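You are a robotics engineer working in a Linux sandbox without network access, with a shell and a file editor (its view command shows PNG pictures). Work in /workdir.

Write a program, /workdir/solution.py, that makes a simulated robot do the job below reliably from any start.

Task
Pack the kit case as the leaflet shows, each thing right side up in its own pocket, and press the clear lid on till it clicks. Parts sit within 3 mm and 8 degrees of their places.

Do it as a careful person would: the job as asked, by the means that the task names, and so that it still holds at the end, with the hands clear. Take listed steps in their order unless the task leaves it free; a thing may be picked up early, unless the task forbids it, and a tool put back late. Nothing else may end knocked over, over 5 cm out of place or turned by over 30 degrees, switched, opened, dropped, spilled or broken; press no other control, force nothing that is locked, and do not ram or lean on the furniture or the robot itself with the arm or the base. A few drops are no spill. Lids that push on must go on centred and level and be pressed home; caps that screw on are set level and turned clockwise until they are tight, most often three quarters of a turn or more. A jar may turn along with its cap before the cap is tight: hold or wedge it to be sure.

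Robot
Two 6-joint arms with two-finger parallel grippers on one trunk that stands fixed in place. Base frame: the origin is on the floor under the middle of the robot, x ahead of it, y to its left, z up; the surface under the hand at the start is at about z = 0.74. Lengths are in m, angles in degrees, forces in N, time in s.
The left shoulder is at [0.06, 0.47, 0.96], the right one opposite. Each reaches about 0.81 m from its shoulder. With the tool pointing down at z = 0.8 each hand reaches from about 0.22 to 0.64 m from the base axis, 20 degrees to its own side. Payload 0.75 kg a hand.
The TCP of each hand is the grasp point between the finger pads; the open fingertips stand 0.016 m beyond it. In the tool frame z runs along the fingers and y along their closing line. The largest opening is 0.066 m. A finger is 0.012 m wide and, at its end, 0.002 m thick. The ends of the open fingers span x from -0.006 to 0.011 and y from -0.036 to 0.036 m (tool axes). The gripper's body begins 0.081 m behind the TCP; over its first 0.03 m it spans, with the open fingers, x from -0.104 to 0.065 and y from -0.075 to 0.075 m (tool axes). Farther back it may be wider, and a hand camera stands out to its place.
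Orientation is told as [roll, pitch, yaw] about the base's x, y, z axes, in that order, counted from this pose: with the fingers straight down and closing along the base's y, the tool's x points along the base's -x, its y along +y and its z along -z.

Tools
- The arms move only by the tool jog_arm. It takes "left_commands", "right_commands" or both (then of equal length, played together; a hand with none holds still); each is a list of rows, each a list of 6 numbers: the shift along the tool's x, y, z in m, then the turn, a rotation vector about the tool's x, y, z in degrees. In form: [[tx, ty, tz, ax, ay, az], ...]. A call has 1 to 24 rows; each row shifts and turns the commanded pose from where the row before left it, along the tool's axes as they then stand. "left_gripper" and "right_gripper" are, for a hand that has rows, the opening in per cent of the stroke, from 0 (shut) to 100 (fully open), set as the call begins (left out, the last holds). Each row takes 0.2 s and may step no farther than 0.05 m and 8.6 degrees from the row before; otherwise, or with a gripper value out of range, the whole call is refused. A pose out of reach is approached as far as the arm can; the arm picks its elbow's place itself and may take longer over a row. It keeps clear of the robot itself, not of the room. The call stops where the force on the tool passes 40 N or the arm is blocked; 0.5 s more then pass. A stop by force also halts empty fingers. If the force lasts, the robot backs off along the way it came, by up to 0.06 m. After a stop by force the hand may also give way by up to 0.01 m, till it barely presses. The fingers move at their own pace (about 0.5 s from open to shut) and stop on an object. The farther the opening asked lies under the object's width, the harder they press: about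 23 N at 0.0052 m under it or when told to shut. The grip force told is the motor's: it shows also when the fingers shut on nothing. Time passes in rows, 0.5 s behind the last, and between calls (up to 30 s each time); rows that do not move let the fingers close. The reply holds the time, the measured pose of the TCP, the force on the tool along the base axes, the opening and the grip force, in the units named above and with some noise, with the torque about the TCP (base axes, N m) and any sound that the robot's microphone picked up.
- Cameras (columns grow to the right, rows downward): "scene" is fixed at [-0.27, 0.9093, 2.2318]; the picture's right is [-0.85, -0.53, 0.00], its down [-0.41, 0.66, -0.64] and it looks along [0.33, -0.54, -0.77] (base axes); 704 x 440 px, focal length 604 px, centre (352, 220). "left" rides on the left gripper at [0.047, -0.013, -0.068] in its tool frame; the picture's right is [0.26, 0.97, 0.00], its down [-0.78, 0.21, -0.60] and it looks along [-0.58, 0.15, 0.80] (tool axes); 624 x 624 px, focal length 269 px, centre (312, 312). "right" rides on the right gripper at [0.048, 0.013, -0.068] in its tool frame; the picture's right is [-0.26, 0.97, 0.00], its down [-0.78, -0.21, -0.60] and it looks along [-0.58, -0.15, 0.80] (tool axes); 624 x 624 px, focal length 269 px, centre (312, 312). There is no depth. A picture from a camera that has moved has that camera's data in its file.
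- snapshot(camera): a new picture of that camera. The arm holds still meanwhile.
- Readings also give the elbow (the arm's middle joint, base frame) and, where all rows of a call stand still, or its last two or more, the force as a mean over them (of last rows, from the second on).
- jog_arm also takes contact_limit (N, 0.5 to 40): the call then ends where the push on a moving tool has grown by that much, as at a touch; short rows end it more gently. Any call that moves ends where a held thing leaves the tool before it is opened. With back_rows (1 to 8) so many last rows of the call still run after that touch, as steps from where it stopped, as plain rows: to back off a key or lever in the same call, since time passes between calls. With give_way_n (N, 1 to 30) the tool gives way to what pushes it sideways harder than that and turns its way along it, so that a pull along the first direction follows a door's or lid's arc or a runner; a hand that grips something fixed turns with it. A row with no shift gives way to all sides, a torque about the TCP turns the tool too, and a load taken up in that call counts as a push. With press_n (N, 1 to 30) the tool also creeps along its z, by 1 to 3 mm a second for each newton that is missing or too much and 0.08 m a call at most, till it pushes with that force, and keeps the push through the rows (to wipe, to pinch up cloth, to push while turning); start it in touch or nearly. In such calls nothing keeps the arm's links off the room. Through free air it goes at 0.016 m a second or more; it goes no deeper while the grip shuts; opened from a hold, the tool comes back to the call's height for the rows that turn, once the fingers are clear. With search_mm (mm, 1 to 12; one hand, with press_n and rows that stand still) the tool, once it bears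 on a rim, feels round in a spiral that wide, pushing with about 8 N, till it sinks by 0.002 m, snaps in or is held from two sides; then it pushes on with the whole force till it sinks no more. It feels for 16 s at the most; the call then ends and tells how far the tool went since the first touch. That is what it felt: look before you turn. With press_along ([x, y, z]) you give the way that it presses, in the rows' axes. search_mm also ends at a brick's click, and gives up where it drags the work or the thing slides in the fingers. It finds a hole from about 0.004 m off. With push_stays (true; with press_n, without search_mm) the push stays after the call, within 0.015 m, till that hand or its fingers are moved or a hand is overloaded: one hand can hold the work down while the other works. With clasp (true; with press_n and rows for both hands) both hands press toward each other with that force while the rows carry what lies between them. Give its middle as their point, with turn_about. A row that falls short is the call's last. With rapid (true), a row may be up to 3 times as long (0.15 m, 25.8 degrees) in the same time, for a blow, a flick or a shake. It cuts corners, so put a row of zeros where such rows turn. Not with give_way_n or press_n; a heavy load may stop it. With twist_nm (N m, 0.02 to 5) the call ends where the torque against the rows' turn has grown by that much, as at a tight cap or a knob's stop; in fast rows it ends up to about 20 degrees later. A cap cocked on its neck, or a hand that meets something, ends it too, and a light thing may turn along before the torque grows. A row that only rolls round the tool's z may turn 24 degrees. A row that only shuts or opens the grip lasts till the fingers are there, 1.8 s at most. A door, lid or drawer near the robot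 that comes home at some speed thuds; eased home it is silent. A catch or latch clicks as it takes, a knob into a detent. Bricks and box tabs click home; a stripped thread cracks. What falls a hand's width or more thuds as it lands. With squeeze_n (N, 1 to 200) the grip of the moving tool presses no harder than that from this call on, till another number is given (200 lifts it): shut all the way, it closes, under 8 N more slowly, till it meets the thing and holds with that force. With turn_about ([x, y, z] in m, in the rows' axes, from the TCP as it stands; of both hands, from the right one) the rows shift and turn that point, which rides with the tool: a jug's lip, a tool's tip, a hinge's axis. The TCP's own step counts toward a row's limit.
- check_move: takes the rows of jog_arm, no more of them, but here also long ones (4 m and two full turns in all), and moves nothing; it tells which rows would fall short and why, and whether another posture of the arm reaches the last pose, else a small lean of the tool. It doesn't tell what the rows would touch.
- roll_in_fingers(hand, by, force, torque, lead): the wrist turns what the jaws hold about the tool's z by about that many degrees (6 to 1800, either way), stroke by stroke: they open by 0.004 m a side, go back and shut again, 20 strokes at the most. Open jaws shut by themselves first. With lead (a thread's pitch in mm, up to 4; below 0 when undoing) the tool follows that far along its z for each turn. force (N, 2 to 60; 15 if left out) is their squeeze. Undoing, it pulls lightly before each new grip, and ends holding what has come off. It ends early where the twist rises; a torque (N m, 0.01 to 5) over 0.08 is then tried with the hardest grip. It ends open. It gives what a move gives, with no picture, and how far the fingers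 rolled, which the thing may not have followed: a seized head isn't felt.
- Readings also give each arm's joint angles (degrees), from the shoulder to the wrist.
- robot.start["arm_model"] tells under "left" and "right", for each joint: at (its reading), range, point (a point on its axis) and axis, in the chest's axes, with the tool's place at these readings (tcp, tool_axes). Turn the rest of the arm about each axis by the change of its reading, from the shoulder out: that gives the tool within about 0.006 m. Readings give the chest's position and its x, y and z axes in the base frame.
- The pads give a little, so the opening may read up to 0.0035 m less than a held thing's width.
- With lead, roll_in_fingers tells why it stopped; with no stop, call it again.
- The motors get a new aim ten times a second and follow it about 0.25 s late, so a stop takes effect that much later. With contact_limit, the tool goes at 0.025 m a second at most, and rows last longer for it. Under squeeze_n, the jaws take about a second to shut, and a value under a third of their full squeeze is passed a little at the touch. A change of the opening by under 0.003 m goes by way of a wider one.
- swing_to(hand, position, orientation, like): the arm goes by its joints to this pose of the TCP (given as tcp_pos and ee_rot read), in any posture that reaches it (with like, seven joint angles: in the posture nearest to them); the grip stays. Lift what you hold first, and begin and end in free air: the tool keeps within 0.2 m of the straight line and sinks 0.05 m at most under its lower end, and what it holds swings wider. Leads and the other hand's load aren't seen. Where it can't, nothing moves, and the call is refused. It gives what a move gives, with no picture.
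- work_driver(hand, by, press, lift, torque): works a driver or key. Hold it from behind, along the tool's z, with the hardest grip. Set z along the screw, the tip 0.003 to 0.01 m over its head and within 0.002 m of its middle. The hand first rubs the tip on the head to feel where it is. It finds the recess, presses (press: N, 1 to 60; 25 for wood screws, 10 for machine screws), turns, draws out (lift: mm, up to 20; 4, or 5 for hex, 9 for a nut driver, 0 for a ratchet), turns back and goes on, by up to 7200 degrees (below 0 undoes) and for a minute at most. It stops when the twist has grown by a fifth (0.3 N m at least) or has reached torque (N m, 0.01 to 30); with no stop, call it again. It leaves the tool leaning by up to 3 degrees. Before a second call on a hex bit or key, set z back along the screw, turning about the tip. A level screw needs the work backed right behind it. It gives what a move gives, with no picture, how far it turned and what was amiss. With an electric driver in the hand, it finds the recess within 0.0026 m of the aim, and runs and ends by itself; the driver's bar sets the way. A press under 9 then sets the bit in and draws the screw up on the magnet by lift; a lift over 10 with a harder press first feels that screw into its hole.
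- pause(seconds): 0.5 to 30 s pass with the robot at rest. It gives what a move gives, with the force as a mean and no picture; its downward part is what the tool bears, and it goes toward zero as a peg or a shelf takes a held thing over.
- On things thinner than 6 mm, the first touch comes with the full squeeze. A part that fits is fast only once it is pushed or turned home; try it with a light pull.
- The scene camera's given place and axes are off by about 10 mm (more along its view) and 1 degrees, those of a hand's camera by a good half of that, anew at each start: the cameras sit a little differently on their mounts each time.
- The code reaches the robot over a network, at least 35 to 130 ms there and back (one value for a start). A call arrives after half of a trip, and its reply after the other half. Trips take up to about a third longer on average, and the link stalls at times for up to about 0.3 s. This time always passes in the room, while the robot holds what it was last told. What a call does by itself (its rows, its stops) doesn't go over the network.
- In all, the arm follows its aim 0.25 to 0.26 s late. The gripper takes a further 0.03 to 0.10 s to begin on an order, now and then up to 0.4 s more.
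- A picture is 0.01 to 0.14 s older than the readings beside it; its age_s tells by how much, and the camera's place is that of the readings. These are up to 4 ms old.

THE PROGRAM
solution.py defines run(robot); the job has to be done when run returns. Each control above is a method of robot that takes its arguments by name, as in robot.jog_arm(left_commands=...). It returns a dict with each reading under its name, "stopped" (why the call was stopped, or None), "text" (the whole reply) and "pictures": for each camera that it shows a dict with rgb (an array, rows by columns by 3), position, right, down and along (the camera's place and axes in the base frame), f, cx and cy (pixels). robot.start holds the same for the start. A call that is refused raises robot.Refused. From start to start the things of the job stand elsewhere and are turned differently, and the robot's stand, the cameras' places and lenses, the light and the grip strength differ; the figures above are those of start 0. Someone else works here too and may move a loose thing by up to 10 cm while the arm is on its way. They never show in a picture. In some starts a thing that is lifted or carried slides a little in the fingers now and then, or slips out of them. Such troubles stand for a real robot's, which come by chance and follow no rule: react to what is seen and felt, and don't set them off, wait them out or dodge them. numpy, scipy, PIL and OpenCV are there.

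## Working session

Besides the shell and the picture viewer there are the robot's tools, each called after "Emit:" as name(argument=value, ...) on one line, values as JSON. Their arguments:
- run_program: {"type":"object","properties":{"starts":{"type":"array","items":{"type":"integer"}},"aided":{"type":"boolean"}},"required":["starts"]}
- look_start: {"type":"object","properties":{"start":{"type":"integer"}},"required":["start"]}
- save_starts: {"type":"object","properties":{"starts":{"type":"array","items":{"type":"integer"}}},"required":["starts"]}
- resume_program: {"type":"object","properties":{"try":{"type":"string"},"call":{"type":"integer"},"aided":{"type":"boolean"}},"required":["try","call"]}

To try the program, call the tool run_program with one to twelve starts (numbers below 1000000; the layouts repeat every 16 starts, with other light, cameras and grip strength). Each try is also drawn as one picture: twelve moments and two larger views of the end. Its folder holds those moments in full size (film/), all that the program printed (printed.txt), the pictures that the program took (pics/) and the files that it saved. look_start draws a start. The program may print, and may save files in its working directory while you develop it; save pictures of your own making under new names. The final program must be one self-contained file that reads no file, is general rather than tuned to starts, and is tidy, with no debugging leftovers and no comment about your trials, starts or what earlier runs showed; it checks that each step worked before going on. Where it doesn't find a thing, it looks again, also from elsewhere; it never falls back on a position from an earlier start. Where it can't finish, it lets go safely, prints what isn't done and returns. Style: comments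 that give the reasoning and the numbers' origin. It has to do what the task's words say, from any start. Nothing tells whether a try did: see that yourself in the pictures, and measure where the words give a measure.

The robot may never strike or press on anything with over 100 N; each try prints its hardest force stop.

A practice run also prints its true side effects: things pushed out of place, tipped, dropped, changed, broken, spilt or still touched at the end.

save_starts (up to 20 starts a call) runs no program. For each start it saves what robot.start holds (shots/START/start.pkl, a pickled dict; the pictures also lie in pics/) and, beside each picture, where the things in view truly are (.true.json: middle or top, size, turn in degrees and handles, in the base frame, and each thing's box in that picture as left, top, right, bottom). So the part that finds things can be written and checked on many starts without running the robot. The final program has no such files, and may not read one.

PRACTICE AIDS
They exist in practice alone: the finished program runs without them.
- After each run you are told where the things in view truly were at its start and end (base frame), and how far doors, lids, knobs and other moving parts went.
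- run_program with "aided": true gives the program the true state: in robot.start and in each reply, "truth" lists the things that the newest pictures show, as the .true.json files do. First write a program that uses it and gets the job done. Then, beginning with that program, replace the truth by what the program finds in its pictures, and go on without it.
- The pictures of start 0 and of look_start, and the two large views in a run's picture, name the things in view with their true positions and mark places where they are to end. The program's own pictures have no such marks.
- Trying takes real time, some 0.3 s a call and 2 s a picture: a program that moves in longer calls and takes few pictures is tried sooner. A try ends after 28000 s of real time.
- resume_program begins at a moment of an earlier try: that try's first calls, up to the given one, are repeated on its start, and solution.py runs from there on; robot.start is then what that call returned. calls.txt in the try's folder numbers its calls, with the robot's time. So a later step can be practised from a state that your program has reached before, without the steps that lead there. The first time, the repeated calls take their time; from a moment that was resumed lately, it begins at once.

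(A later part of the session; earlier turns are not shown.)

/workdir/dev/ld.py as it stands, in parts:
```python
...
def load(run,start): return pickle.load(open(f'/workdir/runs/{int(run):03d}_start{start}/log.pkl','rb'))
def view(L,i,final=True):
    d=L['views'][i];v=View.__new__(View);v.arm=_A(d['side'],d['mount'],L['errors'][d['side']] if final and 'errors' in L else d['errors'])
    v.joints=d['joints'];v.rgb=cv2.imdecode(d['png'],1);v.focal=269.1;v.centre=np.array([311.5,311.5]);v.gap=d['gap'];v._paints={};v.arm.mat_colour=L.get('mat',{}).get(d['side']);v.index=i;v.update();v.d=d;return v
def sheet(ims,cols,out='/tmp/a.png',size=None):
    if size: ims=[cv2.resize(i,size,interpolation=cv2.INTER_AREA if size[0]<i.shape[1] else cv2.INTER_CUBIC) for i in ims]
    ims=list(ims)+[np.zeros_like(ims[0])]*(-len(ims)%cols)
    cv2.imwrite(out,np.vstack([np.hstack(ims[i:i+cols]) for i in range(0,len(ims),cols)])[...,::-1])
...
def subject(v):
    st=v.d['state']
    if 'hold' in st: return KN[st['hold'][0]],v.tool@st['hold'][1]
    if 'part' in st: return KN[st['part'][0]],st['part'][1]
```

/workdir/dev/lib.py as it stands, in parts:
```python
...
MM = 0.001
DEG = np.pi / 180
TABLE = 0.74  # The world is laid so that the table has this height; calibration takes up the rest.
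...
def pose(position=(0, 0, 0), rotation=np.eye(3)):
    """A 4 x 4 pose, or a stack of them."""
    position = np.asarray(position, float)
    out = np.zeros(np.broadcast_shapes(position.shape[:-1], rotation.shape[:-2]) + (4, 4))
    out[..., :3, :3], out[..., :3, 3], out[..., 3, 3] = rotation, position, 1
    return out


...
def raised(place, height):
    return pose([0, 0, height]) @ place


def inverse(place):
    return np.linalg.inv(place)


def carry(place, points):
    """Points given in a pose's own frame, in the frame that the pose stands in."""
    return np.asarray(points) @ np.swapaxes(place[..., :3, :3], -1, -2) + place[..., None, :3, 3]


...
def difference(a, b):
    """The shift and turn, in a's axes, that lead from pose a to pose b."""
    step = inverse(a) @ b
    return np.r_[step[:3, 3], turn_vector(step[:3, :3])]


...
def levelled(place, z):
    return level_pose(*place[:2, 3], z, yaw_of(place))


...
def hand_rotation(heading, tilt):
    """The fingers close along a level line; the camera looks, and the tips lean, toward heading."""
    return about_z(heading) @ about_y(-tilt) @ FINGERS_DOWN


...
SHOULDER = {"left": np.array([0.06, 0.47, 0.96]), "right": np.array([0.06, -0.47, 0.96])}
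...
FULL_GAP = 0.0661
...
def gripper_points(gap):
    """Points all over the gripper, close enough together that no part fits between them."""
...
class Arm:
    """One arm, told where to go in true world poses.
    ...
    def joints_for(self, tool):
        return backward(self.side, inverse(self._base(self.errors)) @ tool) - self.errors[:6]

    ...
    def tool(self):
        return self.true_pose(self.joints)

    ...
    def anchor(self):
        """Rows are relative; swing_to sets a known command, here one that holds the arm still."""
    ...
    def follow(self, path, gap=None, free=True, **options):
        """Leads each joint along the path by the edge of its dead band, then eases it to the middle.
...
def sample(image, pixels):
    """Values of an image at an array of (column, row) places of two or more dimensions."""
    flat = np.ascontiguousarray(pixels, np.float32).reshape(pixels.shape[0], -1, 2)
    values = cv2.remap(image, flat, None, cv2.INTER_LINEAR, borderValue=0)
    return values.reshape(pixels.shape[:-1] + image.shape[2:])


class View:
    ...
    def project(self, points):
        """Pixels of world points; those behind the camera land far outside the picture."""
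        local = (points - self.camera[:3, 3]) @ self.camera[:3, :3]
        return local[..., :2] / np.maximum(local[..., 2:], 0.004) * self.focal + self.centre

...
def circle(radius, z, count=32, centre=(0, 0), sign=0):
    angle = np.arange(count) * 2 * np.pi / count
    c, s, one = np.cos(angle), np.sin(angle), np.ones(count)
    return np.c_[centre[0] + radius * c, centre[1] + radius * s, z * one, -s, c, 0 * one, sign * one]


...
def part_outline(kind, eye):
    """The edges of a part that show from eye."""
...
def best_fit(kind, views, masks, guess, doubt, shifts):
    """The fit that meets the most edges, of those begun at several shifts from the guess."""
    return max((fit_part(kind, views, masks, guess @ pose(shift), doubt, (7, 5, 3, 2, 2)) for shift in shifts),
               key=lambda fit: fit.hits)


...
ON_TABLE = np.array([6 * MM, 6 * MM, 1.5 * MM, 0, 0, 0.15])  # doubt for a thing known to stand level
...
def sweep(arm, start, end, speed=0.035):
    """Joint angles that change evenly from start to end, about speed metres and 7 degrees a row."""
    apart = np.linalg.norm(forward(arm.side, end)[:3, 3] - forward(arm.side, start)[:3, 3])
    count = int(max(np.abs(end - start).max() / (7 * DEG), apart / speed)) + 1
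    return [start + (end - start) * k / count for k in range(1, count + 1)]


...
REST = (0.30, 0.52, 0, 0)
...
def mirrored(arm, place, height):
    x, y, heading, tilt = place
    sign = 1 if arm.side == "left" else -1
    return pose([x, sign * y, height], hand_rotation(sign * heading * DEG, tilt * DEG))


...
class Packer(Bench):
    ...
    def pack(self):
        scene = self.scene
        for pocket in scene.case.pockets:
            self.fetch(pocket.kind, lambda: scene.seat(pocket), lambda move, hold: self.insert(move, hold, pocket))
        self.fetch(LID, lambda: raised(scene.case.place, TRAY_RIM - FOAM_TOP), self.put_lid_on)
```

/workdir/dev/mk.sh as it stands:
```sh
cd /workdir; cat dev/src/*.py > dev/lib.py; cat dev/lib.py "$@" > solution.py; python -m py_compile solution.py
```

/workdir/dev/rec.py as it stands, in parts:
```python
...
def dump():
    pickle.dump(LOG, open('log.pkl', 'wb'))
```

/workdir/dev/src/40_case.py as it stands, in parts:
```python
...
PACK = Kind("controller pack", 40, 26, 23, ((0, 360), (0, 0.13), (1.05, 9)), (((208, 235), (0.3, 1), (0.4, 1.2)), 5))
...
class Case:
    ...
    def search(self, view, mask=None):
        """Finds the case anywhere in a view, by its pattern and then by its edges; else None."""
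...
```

```bash
cd /workdir && grep -n "44[01]\.[0-9] s\|43[79]\.[0-9] s" runs/017_start42/calls.txt; cat > dev/e11.py <<'E'

def run(robot):
    arm = Arm(robot, 'left')
    print(arm.joints / DEG, arm.tool[:3, 3])
    for k in range(3):
        step = difference(arm.tool, raised(arm.tool, -0.012))
        r = robot.check_move(left_commands=[np.r_[step[:3], 0, 0, 0].tolist()] * 3); print(r['text'][:600])
        arm.reply = r = robot.jog_arm(left_commands=[np.r_[step[:3], 0, 0, 0].tolist()]); print(r['stopped'], r['text'].split('chest axes')[1], arm.joints / DEG, arm.tool[:3, 3])
E
sh dev/mk.sh dev/e11.py
```

```text
288:288 437.2 s jog_arm
289:289 440.4 s jog_arm
290:290 440.5 s snapshot
291:291 441.4 s jog_arm
```

Emit:
resume_program(try="017_start42", call=290)

```text
start 42: the program ran to its end; ended at 443 s after 6 calls; force stops 0; side effects: none; picture: runs/019_start42/film.png
truly, at the start (base frame, m): kit case middle [0.406, -0.127, 0.751], turned -92.0 degrees; red switch box middle [0.262, -0.181, 0.751], turned -97.0 degrees; brown switch box middle [0.348, -0.564, 0.751], turned -83.0 degrees; blue switch box middle [0.378, -0.383, 0.751], turned 145.0 degrees; white controller pack middle [0.263, -0.348, 0.751], turned -109.0 degrees; white controller pack middle [0.31, -0.452, 0.751], turned -115.0 degrees; purple ball middle [0.37, 0.202, 0.757], turned 137.0 degrees; black ball seat middle [0.479, 0.086, 0.751], turned 26.0 degrees; cable tin middle [0.583, -0.107, 0.752], turned 170.0 degrees; tenting leg middle [0.413, 0.301, 0.757], turned -110.0 degrees; tenting leg middle [0.365, 0.294, 0.757], turned 101.0 degrees; tenting leg middle [0.551, 0.225, 0.757], turned -82.0 degrees; tenting leg middle [0.313, 0.323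, 0.757], turned -5.0 degrees; brass knob middle [0.559, 0.183, 0.751], turned 57.0 degrees; brass knob middle [0.316, 0.112, 0.751], turned 160.0 degrees; screw vial middle [0.274, 0.072, 0.76], turned 96.0 degrees
truly, at the end (base frame, m): kit case middle [0.404, -0.126, 0.751], turned -92.0 degrees; red switch box middle [0.467, -0.043, 0.761], turned -92.0 degrees; brown switch box middle [0.464, -0.128, 0.761], turned 88.0 degrees; blue switch box middle [0.461, -0.213, 0.761], turned -91.0 degrees; white controller pack middle [0.401, -0.23, 0.761], turned -92.0 degrees; white controller pack middle [0.402, -0.188, 0.761], turned -92.0 degrees; purple ball middle [0.407, -0.025, 0.767], turned 108.0 degrees; black ball seat middle [0.406, -0.073, 0.761], turned 14.0 degrees; cable tin middle [0.404, -0.132, 0.762], turned 180.0 degrees; tenting leg middle [0.413, 0.301, 0.757], turned -110.0 degrees; tenting leg middle [0.365, 0.294, 0.757], turned 101.0 degrees; tenting leg middle [0.551, 0.225, 0.757], turned -82.0 degrees; tenting leg middle [0.313, 0.323, 0.757], turned -5.0 degrees; brass knob middle [0.559, 0.183, 0.751], turned 57.0 degrees; brass knob middle [0.316, 0.112, 0.751], turned 160.0 degrees; screw vial middle [0.274, 0.072, 0.76], turned 96.0 degrees
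[-53.38088434  10.15799819 134.55540534   0.44177287  27.88949826
  -2.75152168] [0.2461 0.2208 0.8015]
every row is in reach
None : [[1.0, 0.0, 0.0], [0.0, 1.0, 0.0], [0.0, 0.0, 1.0]] [-53.44660361  11.71758537 134.55547419   0.61066297  25.53179644
  -3.07161074] [0.2482 0.2177 0.7941]
left hand would fall short: row 3 (row 3: the arm would meet the robot's body; short by 0.008 m and 0.0 degrees; no clear posture reaches the last pose from here; it does with the tool turned by [-9.0, 12.0, -2.0] degrees about the base axes)
None : [[1.0, 0.0, 0.0], [0.0, 1.0, 0.0], [0.0, 0.0, 1.0]] [-53.47626561  13.90447122 134.57655134   0.73223361  22.92477396
  -3.22171666] [0.2495 0.2158 0.7833]
left hand would fall short: row 2, 3 (row 2: the arm would meet the robot's body; short by 0.007 m and 0.0 degrees; no clear posture reaches the last pose from here; it does with the tool turned by [-9.0, 12.0, -2.0] degrees about the base axes)
None : [[1.0, 0.0, 0.0], [0.0, 1.0, 0.0], [0.0, 0.0, 1.0]] [-53.57137166  16.29390822 134.60079682   0.82844385  20.4114438
  -3.31823236] [0.2496 0.2148 0.7713]
```

```bash
cd /workdir && cat > dev/e11.py <<'E'
import re, pickle
def run(robot):
    R = []
    for side, sg in (('left', 1), ('right', -1)):
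        arm = Arm(robot, side)
        arm.follow(sweep(arm, arm.joints, arm.joints_for(mirrored(arm, REST, 1.02))))
    for side, sg in (('left', 1), ('right', -1)):
        arm = Arm(robot, side); arm.reply = robot.pause(seconds=.5); arm.anchor()
        for z, dh, tilt in ((.755, 0, 0), (.755, 60, 0), (.755, -60, 0), (.755, 0, -20), (.755, 0, 20), (.79, 0, 0), (.755, 120, 0), (.755, -120, 0))[:8 if sg == 1 else 1]:
            print(side, z, dh, tilt)
            for y in np.arange(-.04, .5, .04):
                at, rows, P = arm.command, [], []
                for k, x in enumerate(np.r_[.34, np.arange(.34, .13, -.01)]):
                    p = np.array([x, sg * y, z + .15 * (k == 0)]); o = p - SHOULDER[side]
                    t = pose(p, hand_rotation(np.arctan2(o[1], o[0]) + dh * DEG, tilt * DEG)); d = difference(at, t); at = t
                    rows.append(np.r_[d[:3], d[3:] / DEG].tolist()); P.append(t)
                txt = robot.check_move(**{side + '_commands': rows})['text']
                m = re.search(r'short: row ([\d, ]+)\((.{0,50})', txt)
                R.append((side, P, txt))
                print('  %.2f' % y, 'ok' if not m else '%.2f %s' % (P[int(m.group(1).split(',')[0]) - 1][0, 3], m.group(2)[7:42]))
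    pickle.dump(R, open('R.pkl', 'wb'))
E
sh dev/mk.sh dev/e11.py
```

```text
(no output)
```

Emit:
run_program(starts=[42])

```text
start 42: the program ran to its end; ended at 24 s after 134 calls; force stops 0; side effects: none; picture: runs/020_start42/film.png
truly, at the start (base frame, m): kit case middle [0.406, -0.127, 0.751], turned -92.0 degrees; red switch box middle [0.262, -0.181, 0.751], turned -97.0 degrees; brown switch box middle [0.348, -0.564, 0.751], turned -83.0 degrees; blue switch box middle [0.378, -0.383, 0.751], turned 145.0 degrees; white controller pack middle [0.263, -0.348, 0.751], turned -109.0 degrees; white controller pack middle [0.31, -0.452, 0.751], turned -115.0 degrees; purple ball middle [0.37, 0.202, 0.757], turned 137.0 degrees; black ball seat middle [0.479, 0.086, 0.751], turned 26.0 degrees; cable tin middle [0.583, -0.107, 0.752], turned 170.0 degrees; tenting leg middle [0.413, 0.301, 0.757], turned -110.0 degrees; tenting leg middle [0.365, 0.294, 0.757], turned 101.0 degrees; tenting leg middle [0.551, 0.225, 0.757], turned -82.0 degrees; tenting leg middle [0.313, 0.323, 0.757], turned -5.0 degrees; brass knob middle [0.559, 0.183, 0.751], turned 57.0 degrees; brass knob middle [0.316, 0.112, 0.751], turned 160.0 degrees; screw vial middle [0.274, 0.072, 0.76], turned 96.0 degrees
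truly, at the end (base frame, m): kit case middle [0.406, -0.127, 0.751], turned -92.0 degrees; red switch box middle [0.262, -0.181, 0.751], turned -97.0 degrees; brown switch box middle [0.348, -0.564, 0.751], turned -83.0 degrees; blue switch box middle [0.378, -0.383, 0.751], turned 145.0 degrees; white controller pack middle [0.263, -0.348, 0.751], turned -109.0 degrees; white controller pack middle [0.31, -0.452, 0.751], turned -115.0 degrees; purple ball middle [0.37, 0.202, 0.757], turned 137.0 degrees; black ball seat middle [0.479, 0.086, 0.751], turned 26.0 degrees; cable tin middle [0.583, -0.107, 0.752], turned 170.0 degrees; tenting leg middle [0.413, 0.301, 0.757], turned -110.0 degrees; tenting leg middle [0.365, 0.294, 0.757], turned 101.0 degrees; tenting leg middle [0.551, 0.225, 0.757], turned -82.0 degrees; tenting leg middle [0.313, 0.323, 0.757], turned -5.0 degrees; brass knob middle [0.559, 0.183, 0.751], turned 57.0 degrees; brass knob middle [0.316, 0.112, 0.751], turned 160.0 degrees; screw vial middle [0.274, 0.072, 0.76], turned 96.0 degrees
0.16 0.23  the arm would meet the robot's bod
  0.20 0.23  the arm would meet the robot's bod
  0.24 0.23  the arm would meet the robot's bod
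  0.28 0.23  the arm would meet the robot's bod
  0.32 0.23  the arm would meet the robot's bod
  0.36 0.22  the arm would meet the robot's bod
  0.40 0.22  the arm would meet the robot's bod
  0.44 0.23  the arm would meet the robot's bod
  0.48 0.22  the arm would meet the robot's bod
left 0.755 120 0
  -0.04 0.24  the arm would meet the robot's bod
  0.00 0.24  the arm would meet the robot's bod
  0.04 0.24  the arm would meet the robot's bod
  0.08 0.24  the arm would meet the robot's bod
  0.12 0.24  the arm would meet the robot's bod
  0.16 0.24  the arm would meet the robot's bod
  0.20 0.25  the arm would meet the robot's bod
  0.24 0.25  the arm would meet the robot's bod
  0.28 0.25  the arm would meet the robot's bod
  0.32 0.25  the arm would meet the robot's bod
  0.36 0.25  the arm would meet the robot's bod
  0.40 0.25  the arm would meet the robot's bod
  0.44 0.25  the arm would meet the robot's bod
  0.48 0.24  the arm would meet the robot's bod
left 0.755 -120 0
  -0.04 0.34 joint 6 at its end (1 is at the sho
  0.00 0.21  the arm would meet the robot's bod
  0.04 0.21  the arm would meet the robot's bod
  0.08 0.21  the arm would meet the robot's bod
  0.12 0.20  the arm would meet the robot's bod
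  0.16 0.20  the arm would meet the robot's bod
  0.20 0.20  the arm would meet the robot's bod
  0.24 0.20  the arm would meet the robot's bod
  0.28 0.21  the arm would meet the robot's bod
  0.32 0.21  the arm would meet the robot's bod
  0.36 0.22  the arm would meet the robot's bod
  0.40 0.23  the arm would meet the robot's bod
  0.44 0.24  the arm would meet the robot's bod
  0.48 0.24  the arm would meet the robot's bod
right 0.755 0 0
  -0.04 0.24  the arm would meet the robot's bod
  0.00 0.24  the arm would meet the robot's bod
  0.04 0.24  the arm would meet the robot's bod
  0.08 0.24  the arm would meet the robot's bod
  0.12 0.24  the arm would meet the robot's bod
  0.16 0.24  the arm would meet the robot's bod
  0.20 0.24  the arm would meet the robot's bod
  0.24 0.24  the arm would meet the robot's bod
  0.28 0.23  the arm would meet the robot's bod
  0.32 0.23  the arm would meet the robot's bod
  0.36 0.23  the arm would meet the robot's bod
  0.40 0.23  the arm would meet the robot's bod
  0.44 0.23  the arm would meet the robot's bod
  0.48 0.23  the arm would meet the robot's bod
```

```bash
cd /workdir/dev && python - <<'E'
from ld import *
import re
R=pickle.load(open('../runs/020_start42/R.pkl','rb'))
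cfg=((.755, 0, 0), (.755, 60, 0), (.755, -60, 0), (.755, 0, -20), (.755, 0, 20), (.79, 0, 0), (.755, 120, 0), (.755, -120, 0),(0,0,0))
G=gripper_points(FULL_GAP)
for n,(side,P,txt) in enumerate(R):
    if n%14==0: print('\n',cfg[n//14],end=' ')
    m=re.search(r'short: row ([\d, ]+)\((.{0,50})',txt)
    if not m: print('ok',end=' ');continue
    if 'body' not in m.group(2): print('--',end=' ');continue
    t=P[int(m.group(1).split(',')[0])-1];X=carry(t,G);i=X[:,0].argmin()
    print('%.0f(%.0f,z%.0f)'%(t[0,3]*100,X[i,0]*1000,X[i,2]*100),end=' ')
print();print(R[3][2])
E
```

```text
 (0.755, 0, 0) 24(154,z86) 24(154,z86) 24(154,z86) 24(154,z86) 24(154,z86) 24(155,z86) 24(156,z86) 24(157,z86) 23(149,z86) 23(153,z86) 23(159,z85) 23(158,z85) 23(159,z85) 23(162,z85) 
 (0.755, 60, 0) 23(159,z85) 23(159,z85) 23(160,z85) 23(160,z85) 23(161,z85) 23(162,z85) 23(162,z85) 23(160,z85) 23(159,z85) 23(158,z85) 22(148,z85) 23(156,z86) 24(158,z86) 24(154,z86) 
 (0.755, -60, 0) 24(138,z90) 24(140,z90) 24(142,z90) 24(145,z90) 24(148,z90) 24(151,z86) 25(161,z86) 25(161,z86) 25(162,z86) 25(165,z86) 25(170,z86) 25(166,z86) 24(154,z86) 24(156,z86) 
 (0.755, 0, -20) -- -- 23(154,z84) 23(155,z84) 23(156,z84) 23(158,z84) 23(160,z84) 22(152,z84) 22(156,z84) 22(162,z84) 21(159,z84) 20(154,z85) 20(157,z85) 19(150,z85) 
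 (0.755, 0, 20) 26(161,z84) 26(161,z84) 26(160,z84) 26(159,z84) 26(158,z84) 26(157,z84) 26(156,z84) 26(156,z95) 25(142,z95) 25(137,z95) 26(142,z95) 26(140,z95) 26(142,z95) 26(145,z95) 
 (0.79, 0, 0) -- 23(144,z90) 23(144,z90) 23(144,z90) 23(144,z90) 23(144,z90) 23(145,z90) 23(147,z90) 23(149,z90) 23(153,z90) 22(148,z90) 22(148,z89) 23(159,z89) 22(151,z89) 
 (0.755, 120, 0) 24(158,z86) 24(158,z86) 24(157,z86) 24(156,z86) 24(155,z86) 24(155,z86) 25(164,z86) 25(164,z86) 25(164,z86) 25(166,z86) 25(170,z86) 25(164,z86) 25(161,z86) 24(148,z90) 
 (0.755, -120, 0) -- 21(88,z90) 21(88,z90) 21(88,z90) 20(79,z90) 20(79,z90) 20(81,z90) 20(81,z90) 21(88,z90) 21(87,z90) 22(99,z90) 23(116,z90) 24(140,z90) 24(151,z86) 
 (0, 0, 0) 24(154,z86) 24(154,z86) 24(154,z86) 24(154,z86) 24(154,z86) 24(155,z86) 24(156,z86) 24(157,z86) 23(149,z86) 23(153,z86) 23(159,z85) 23(158,z85) 23(159,z85) 23(162,z85) 
left hand would fall short: row 12, 13, 14, 15, 16, 17, 18, 19, 20, 21, 22 (row 12: the arm would meet the robot's body; short by 0.011 m and 1.0 degrees; no clear posture reaches the last pose from here)
```

```bash
cd /workdir/dev && cat > t28.py <<'E'
from ld import *
k=PACK;D=pickle.load(open('data/controller pack.pkl','rb'));ims=[]
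for c in D:
    vs=[view(c['L'],i) for i in c['sight'][-2:]];pl=vs[1].d['state']['part'][1]
    pl=best_fit(k,vs,[v.open for v in vs],levelled(pl,TABLE+.7*MM),ON_TABLE*[1,1,.3,1,1,1],[(0,0,0)]).place
    v=vs[1];g=np.stack(np.meshgrid(np.arange(-25,25,.2),np.arange(-17,17,.2),23),-1)[:,:,0]*MM
    im=sample(v.rgb,v.project(carry(pl,g.reshape(-1,3))).reshape(g.shape[:2]+(2,)));ims.append(im)
    f=im.astype(float);b=(f[...,2]-f[...,0])/(f.sum(2)+30);m=b>(b[60:110,100:150].max()+np.median(b[30:140,40:210]))/2*.8;m[:30]=m[140:]=0;m[:,:40]=0;m[:,210:]=0
    xs=np.flatnonzero(m.sum(0)>15);ys=np.flatnonzero(m.sum(1)>15);print(c['s'],c['tilt'],'x',xs[0]*.2-25.1,xs[-1]*.2-24.9,'y',ys[0]*.2-17.1,ys[-1]*.2-16.9)
ims=ims[:10]
D=pickle.load(open('data/lid.pkl','rb'));big=[]
for c in D:
    v=view(c['L'],c['hand'][1]);k,P=subject(v);im=v.rgb.copy()
    for p in v.project(carry(P,part_outline(k,(inverse(P)@v.camera)[:3,3])[:,:3])): cv2.circle(im,tuple(p.round().astype(int).clip(-9,999)),1,(255,0,255),-1)
    big.append(im)
top=np.vstack([np.hstack(ims[:5]),np.hstack(ims[5:10])]);big=np.hstack(big)
cv2.imwrite('/tmp/a.png',np.vstack([np.pad(top,((0,0),(0,big.shape[1]-top.shape[1]),(0,0))),big])[...,::-1])
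E
python t28.py
```

```text
33 0 x -7.900000000000002 8.5 y -4.9 5.100000000000001
33 -5 x -8.7 8.100000000000001 y -5.100000000000001 5.100000000000001
34 0 x -8.7 7.700000000000003 y -5.100000000000001 4.900000000000002
34 0 x -8.5 7.900000000000006 y -5.100000000000001 4.900000000000002
35 10 x -8.7 7.700000000000003 y -5.100000000000001 5.100000000000001
35 -30 x -8.7 7.900000000000006 y -5.100000000000001 5.100000000000001
40 0 x -8.7 7.900000000000006 y -5.100000000000001 5.100000000000001
40 0 x -8.900000000000002 7.900000000000006 y -5.100000000000001 5.5000000000000036
42 -5 x -7.699999999999999 8.700000000000003 y -4.9 5.100000000000001
42 -5 x -7.699999999999999 8.700000000000003 y -5.300000000000001 4.900000000000002
44 -5 x -8.3 8.100000000000001 y -5.100000000000001 4.700000000000003
44 -5 x -7.699999999999999 8.5 y -4.9 5.100000000000001
33 0 x -7.699999999999999 8.700000000000003 y -4.9 5.100000000000001
33 0 x -8.5 8.100000000000001 y -4.700000000000001 5.5000000000000036
44 -5 x -8.5 7.700000000000003 y -4.9 5.100000000000001
```

```bash
cd /workdir; ls dev dev/src runs; wc -l dev/src/*.py; cat dev/mk.sh; cat dev/src/10_base.py dev/src/20_arm.py
```

```text
dev:
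all18.sh
arm.py
cal0.py
data
e10.py
e11.py
e2.py
e3.py
e4.py
e5.py
e6.py
e7.py
e8.py
e9.py
kin.py
lay.py
ld.py
lib.py
mk.sh
plot.py
rec.py
sheet.py
src
src_v1
t1.py
t10.py
t11.py
t12.py
t13.py
t14.py
t15.py
t16.py
t17.py
t18.py
t19.py
t2.py
t20.py
t21.py
t22.py
t23.py
t24.py
t25.py
t26.py
t27.py
t28.py
t3.py
t4.py
t5.py
t6.py
t7.py
t8.py
t9.py

dev/src:
10_base.py
20_arm.py
30_view.py
40_case.py
50_parts.py
60_scene.py
70_plan.py
80_robot.py
90_job.py

runs:
002_start0
003_start0
004_start0
005_start0
006_start0
008_start0
008_start3
008_start7
009_start0
009_start3
010_start0
010_start21
011_start0
011_start5
012_start33
012_start34
012_start35
012_start36
012_start38
012_start39
012_start40
012_start41
012_start42
012_start43
012_start44
012_start45
013_start33
013_start42
014_start33
015_start33
016_start33
017_start33
017_start34
017_start35
017_start38
017_start40
017_start42
017_start44
017_start45
018_start33
018_start44
019_start42
020_start42
  177 dev/src/10_base.py
  151 dev/src/20_arm.py
  170 dev/src/30_view.py
  142 dev/src/40_case.py
  238 dev/src/50_parts.py
  117 dev/src/60_scene.py
  152 dev/src/70_plan.py
  144 dev/src/80_robot.py
  266 dev/src/90_job.py
 1557 total
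cd /workdir; cat dev/src/*.py > dev/lib.py; cat dev/lib.py "$@" > solution.py; python -m py_compile solution.py
"""Packs the kit case in the leaflet's order and presses its clear lid on.

The pockets leave 0.75 mm a side, while the arms are read some 10 mm and several degrees off.
So each arm is first calibrated against the case, whose pockets make a good target. Then every
part is found, taken, measured in the fingers, lined up over its pocket, set in and checked.
Lengths are in m and angles in radians, unless a comment says otherwise.
"""
from functools import lru_cache

import cv2
import numpy as np
from scipy.optimize import least_squares
from scipy.spatial.transform import Rotation

MM = 0.001
DEG = np.pi / 180
TABLE = 0.74  # The world is laid so that the table has this height; calibration takes up the rest.
SIDES = ("left", "right")


class Trouble(Exception):
    """A step did not work; the text says what was seen or felt."""


# ---------------------------------------------------------------- poses

def turn(vector):
    return Rotation.from_rotvec(np.reshape(vector, (-1, 3))).as_matrix().reshape(np.shape(vector) + (3,))


def turn_vector(rotation):
    return Rotation.from_matrix(rotation).as_rotvec()


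def about_z(angle):
    return turn(np.multiply.outer(angle, [0, 0, 1.0]))


def about_y(angle):
    return turn(np.multiply.outer(angle, [0, 1.0, 0]))


def pose(position=(0, 0, 0), rotation=np.eye(3)):
    """A 4 x 4 pose, or a stack of them."""
    position = np.asarray(position, float)
    out = np.zeros(np.broadcast_shapes(position.shape[:-1], rotation.shape[:-2]) + (4, 4))
    out[..., :3, :3], out[..., :3, 3], out[..., 3, 3] = rotation, position, 1
    return out


def level_pose(x, y, z, yaw=0.0):
    return pose([x, y, z], about_z(yaw))


def raised(place, height):
    return pose([0, 0, height]) @ place


def inverse(place):
    return np.linalg.inv(place)


def carry(place, points):
    """Points given in a pose's own frame, in the frame that the pose stands in."""
    return np.asarray(points) @ np.swapaxes(place[..., :3, :3], -1, -2) + place[..., None, :3, 3]


def small_move(six):
    return pose(six[:3], turn(six[3:]))


def difference(a, b):
    """The shift and turn, in a's axes, that lead from pose a to pose b."""
    step = inverse(a) @ b
    return np.r_[step[:3, 3], turn_vector(step[:3, :3])]


def yaw_of(place):
    return np.arctan2(place[1, 0], place[0, 0])


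def levelled(place, z):
    return level_pose(*place[:2, 3], z, yaw_of(place))


def wrapped(angle, period=2 * np.pi):
    return (angle + period / 2) % period - period / 2


FINGERS_DOWN = np.diag([-1.0, 1.0, -1.0])


def hand_rotation(heading, tilt):
    """The fingers close along a level line; the camera looks, and the tips lean, toward heading."""
    return about_z(heading) @ about_y(-tilt) @ FINGERS_DOWN


# ---------------------------------------------------------------- the arm's geometry
# Links and joint ranges as robot.start["arm_model"] gives them; the ranges are kept a little
# short, the elbow short of straight (11 degrees) and the wrist's pitch short of its singularity.

SHOULDER = {"left": np.array([0.06, 0.47, 0.96]), "right": np.array([0.06, -0.47, 0.96])}
UPPER_ARM, FOREARM, HAND = np.array([0.06, 0, 0.3]), 0.3, 0.2
JOINTS_LOW = np.array([-165, -95, 24, -165, 14, -171]) * DEG
JOINTS_HIGH = np.array([165, 69.2, 168, 165, 121, 171]) * DEG


def chain(side, q):
    """The tool's pose, and each joint's axis and a point on it."""
    swung = about_z(q[0])
    upper = swung @ about_y(q[1])
    fore = upper @ about_y(q[2])
    rolled = fore @ about_z(q[3])
    hand = rolled @ about_y(q[4])
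    elbow = SHOULDER[side] + upper @ UPPER_ARM
    wrist = elbow + fore[:, 2] * FOREARM
    axes = np.array([swung[:, 2], swung[:, 1], swung[:, 1], fore[:, 2], rolled[:, 1], hand[:, 2]])
    points = np.array([SHOULDER[side], SHOULDER[side], elbow, wrist, wrist, wrist])
    return pose(wrist + hand[:, 2] * HAND, hand @ about_z(q[5])), axes, points


def forward(side, q):
    return chain(side, q)[0]


def backward(side, tool):
    """Elbow-up joint angles for a tool pose or a stack of them; too far a pose straightens the elbow."""
    wrist = tool[..., :3, 3] - tool[..., :3, 2] * HAND - SHOULDER[side]
    swing = np.arctan2(wrist[..., 1], wrist[..., 0])
    out, up = np.hypot(wrist[..., 0], wrist[..., 1]), wrist[..., 2]
    span, upper = np.hypot(out, up), np.linalg.norm(UPPER_ARM)
    cosine = np.clip((upper ** 2 + span ** 2 - FOREARM ** 2) / (2 * upper * span), -1, 1)
    lean = np.arctan2(out, up) - np.arccos(cosine)
    fore = np.arctan2(out - upper * np.sin(lean), up - upper * np.cos(lean))
    lift = lean - np.arctan2(UPPER_ARM[0], UPPER_ARM[2])
    m = np.swapaxes(about_z(swing) @ about_y(fore), -1, -2) @ tool[..., :3, :3]
    return np.stack([swing, lift, fore - lift, np.arctan2(m[..., 1, 2], m[..., 0, 2]),
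                     np.arccos(np.clip(m[..., 2, 2], -1, 1)), np.arctan2(m[..., 2, 1], -m[..., 2, 0])], -1)


def room_in_joints(q):
    """How far the tightest joint is from its end; below 0 is out of reach."""
    return np.minimum(q - JOINTS_LOW, JOINTS_HIGH - q).min(-1)


# ---------------------------------------------------------------- the gripper's shape
# Measured in its own and the other hand's camera, in tool axes (mm). A finger's sections from tip
# to root: z, x from and to, and how far its inner and outer face lie beyond half the opening.

FINGER = np.array([(16, -2, 8, 0, 2), (-20, -14, 18, 3, 17), (-35, -19, 22, 4.5, 24),
                   (-53, -26, 28, 6, 28), (-60, -25, 26, 7, 28)]) * MM
TIP = np.array([3, 0, 16]) * MM
BLOCKS = np.array([((-40, 32), (-80, 80), (-105, -75)),      # rail
                   ((-118, -60), (-33, 33), (-142, -93)),    # block on the far side
                   ((43, 67), (-27, 27), (-97, -73)),        # hand camera
                   ((-40, 40), (-40, 40), (-220, -105))]) * MM  # wrist
FULL_GAP = 0.0661


def finger_corners(gap, sign):
    return np.array([(x, sign * (gap / 2 + y), z) for z, x0, x1, y0, y1 in FINGER
                     for x in (x0, x1) for y in (y0, y1)])


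@lru_cache
def gripper_points(gap):
    """Points all over the gripper, close enough together that no part fits between them."""
    points = []
    for z in np.r_[16:-20:-4, -20:-61:-8] * MM:
        x0, x1, y0, y1 = (np.interp(-z, -FINGER[:, 0], FINGER[:, k]) for k in range(1, 5))
        points += [(x, sign * (gap / 2 + y), z) for x in np.linspace(x0, x1, 4)
                   for y in (y0, (y0 + y1) / 2, y1) for sign in (-1, 1)]
    for block in BLOCKS:
        xs, ys = (np.linspace(low, high, int((high - low) / 0.012) + 2) for low, high in block[:2])
        points += [(x, y, z) for x in xs for y in ys for z in block[2]
                   if x in (xs[0], xs[-1]) or y in (ys[0], ys[-1])]
    return np.array(points)


# ---------------------------------------------------------------- moving an arm
# A joint sticks until its command leads it by more than its friction, and gravity shifts that dead
# band. Measured by moving to and fro all over the table, in degrees: the band's half width, and
# what each metre of the arm's weighted lever adds to that width and to the band's middle.

FRICTION = np.array([0.16, 0.55, 0.6, 0.14, 0.24, 0.2]) * DEG
FRICTION_PER_LEVER = np.array([0, 0.85, 0, 0, 0, 0]) * DEG
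SAG_PER_LEVER = np.array([0, -1.9, -0.8, -4.0, -2.2, 0]) * DEG
STILL = 0.03 * DEG  # Less than the readings resolve: such a joint is left stuck.
ROW_SHIFT, ROW_TURN, CALL_ROWS = 0.048, 8.3 * DEG, 24  # just inside what jog_arm takes


def read_tool(side, reply):
    rotation = Rotation.from_euler("xyz", reply[side + "_ee_rot"], degrees=True).as_matrix()
    return pose(reply[side + "_tcp_pos"], rotation @ FINGERS_DOWN)


def read_camera(picture):
    axes = np.array([picture["right"], picture["down"], picture["along"]]).T
    return pose(picture["position"], Rotation.from_matrix(axes).as_matrix())


class Arm:
    """One arm, told where to go in true world poses.

    The truth differs from the readings by an offset in each joint, a small move of the arm's
    base and one of the camera on its mount: 18 numbers, which calibration fills in.
    """

    def __init__(self, robot, side):
        self.robot, self.side, self.reply = robot, side, robot.start
        self.read_mount = inverse(read_tool(side, robot.start)) @ read_camera(robot.start["pictures"][side])
        self.errors = np.zeros(18)
        self.mat_colour = None    # the table's mat in this hand's camera
        self.command = None       # the pose that the next row starts from; None after a stop
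        self.bias = np.zeros(6)   # what the friction model lacks at present, learnt move by move

    def true_pose(self, q, errors=None):
        errors = self.errors if errors is None else errors
        return self._base(errors) @ forward(self.side, q + errors[:6])

    def camera_pose(self, q, errors=None):
        errors = self.errors if errors is None else errors
        return self.true_pose(q, errors) @ self.read_mount @ small_move(errors[12:])

    def joints_for(self, tool):
        return backward(self.side, inverse(self._base(self.errors)) @ tool) - self.errors[:6]

    def _base(self, errors):
        return pose(SHOULDER[self.side]) @ small_move(errors[6:12]) @ pose(-SHOULDER[self.side])

    @property
    def joints(self):
        return backward(self.side, read_tool(self.side, self.reply))

    @property
    def tool(self):
        return self.true_pose(self.joints)

    @property
    def gap(self):
        return self.reply[self.side + "_finger_gap"]

    def dead_band(self, q):
        """The middle and the half width of the range of leads at which the joints stay stuck."""
        tool, axes, points = chain(self.side, q)
        shoulder, elbow, wrist = points[1], points[2], points[3]
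        masses = ((1, 0.6, (shoulder + elbow) / 2), (2, 0.6, (elbow + wrist) / 2),
                  (5, 1.0, (wrist + tool[:3, 3]) / 2))
        lever = sum(mass * -np.cross(axes, centre - points)[:, 2] * (np.arange(6) <= last)
                    for last, mass, centre in masses)
        return SAG_PER_LEVER * lever + self.bias, FRICTION + FRICTION_PER_LEVER * np.abs(lever)

    def anchor(self):
        """Rows are relative; swing_to sets a known command, here one that holds the arm still."""
        q = self.joints
        self.bias = np.zeros(6)
        target = forward(self.side, q + self.dead_band(q)[0])
        angles = Rotation.from_matrix(target[:3, :3] @ FINGERS_DOWN).as_euler("xyz", degrees=True)
        self.reply = self.robot.swing_to(hand=self.side, position=target[:3, 3].tolist(), orientation=angles.tolist())
        self.command = target

    def send(self, commands, gap=None, **options):
        """Plays joint commands, one a row."""
        rows = []
        for q in commands:
            target = forward(self.side, q)
            step = difference(self.command, target)
            count = int(max(np.linalg.norm(step[:3]) / ROW_SHIFT, np.linalg.norm(step[3:]) / ROW_TURN)) + 1
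            part = turn(step[3:] / count)
            shift = step[:3] / count
            for _ in range(count):
                rows.append(np.r_[shift, step[3:] / count / DEG].tolist())
                shift = part.T @ shift
            self.command = target
        if gap is not None:
            options[self.side + "_gripper"] = float(np.clip(100 * gap / FULL_GAP, 0, 100))
        for first in range(0, len(rows), CALL_ROWS):
            self.reply = self.robot.jog_arm(**{self.side + "_commands": rows[first:first + CALL_ROWS]}, **options)
            if self.reply["stopped"] or "out of reach" in self.reply["text"]:
                self.command = None
                raise Trouble(f"the {self.side} arm stopped short: {self.reply['stopped'] or 'out of reach'}")

    def follow(self, path, gap=None, free=True, **options):
        """Leads each joint along the path by the edge of its dead band, then eases it to the middle.

        A joint that need not move keeps its command. In free air, what is left of the error
        teaches the bias.
        """
        if self.command is None:
            self.anchor()
        at, way, kept, commands = self.joints, np.zeros(6), backward(self.side, self.command), []
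        for q in path:
            moving = np.abs(q - at) > STILL
            way, at = np.where(moving, np.sign(q - at), way), np.where(moving, q, at)
            middle, width = self.dead_band(q)
            commands.append(np.where(way == 0, kept, q + middle + way * width))
        self.send(commands + [commands[-1], commands[-1] - way * width], gap, **options)
        if free:
            self.bias += 0.5 * np.clip(path[-1] - self.joints, -0.6 * DEG, 0.6 * DEG) * (way != 0)

    def straight(self, goal, speed=0.02, start=None):
        """Joint angles along a straight line, speed metres a row, the last row a short one."""
        start = self.tool if start is None else start
        step = difference(start, goal)
        count = int(max(np.linalg.norm(step[:3]) / speed, np.linalg.norm(step[3:]) / (7 * DEG))) + 1
        shares = np.arange(1, count + 1) / count
        if count > 1:
            shares = np.r_[shares[:-1], 1 - 0.25 / count, 1]
        path = self.joints_for(np.array([start @ small_move(step * share) for share in shares]))
        if room_in_joints(path).min() < -3 * DEG:
            raise Trouble(f"a short move is out of the {self.side} arm's reach")
        return list(path)

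    def go(self, goal, speed=0.02, gap=None, **options):
        self.follow(self.straight(goal, speed), gap, **options)

    def reach(self, goal, within, gap=None):
        """Goes there, and makes up for what friction has left, up to twice."""
        self.go(goal, gap=gap)
        for _ in range(2):
            if np.linalg.norm(self.tool[:3, 3] - goal[:3, 3]) > within:
                self.go(goal)

    def set_gap(self, gap, **options):
        """Works the fingers alone; two still rows and the call's own wait give them their time."""
        if self.command is None:
            self.anchor()
        self.send([backward(self.side, self.command)] * 2, gap, **options)
```

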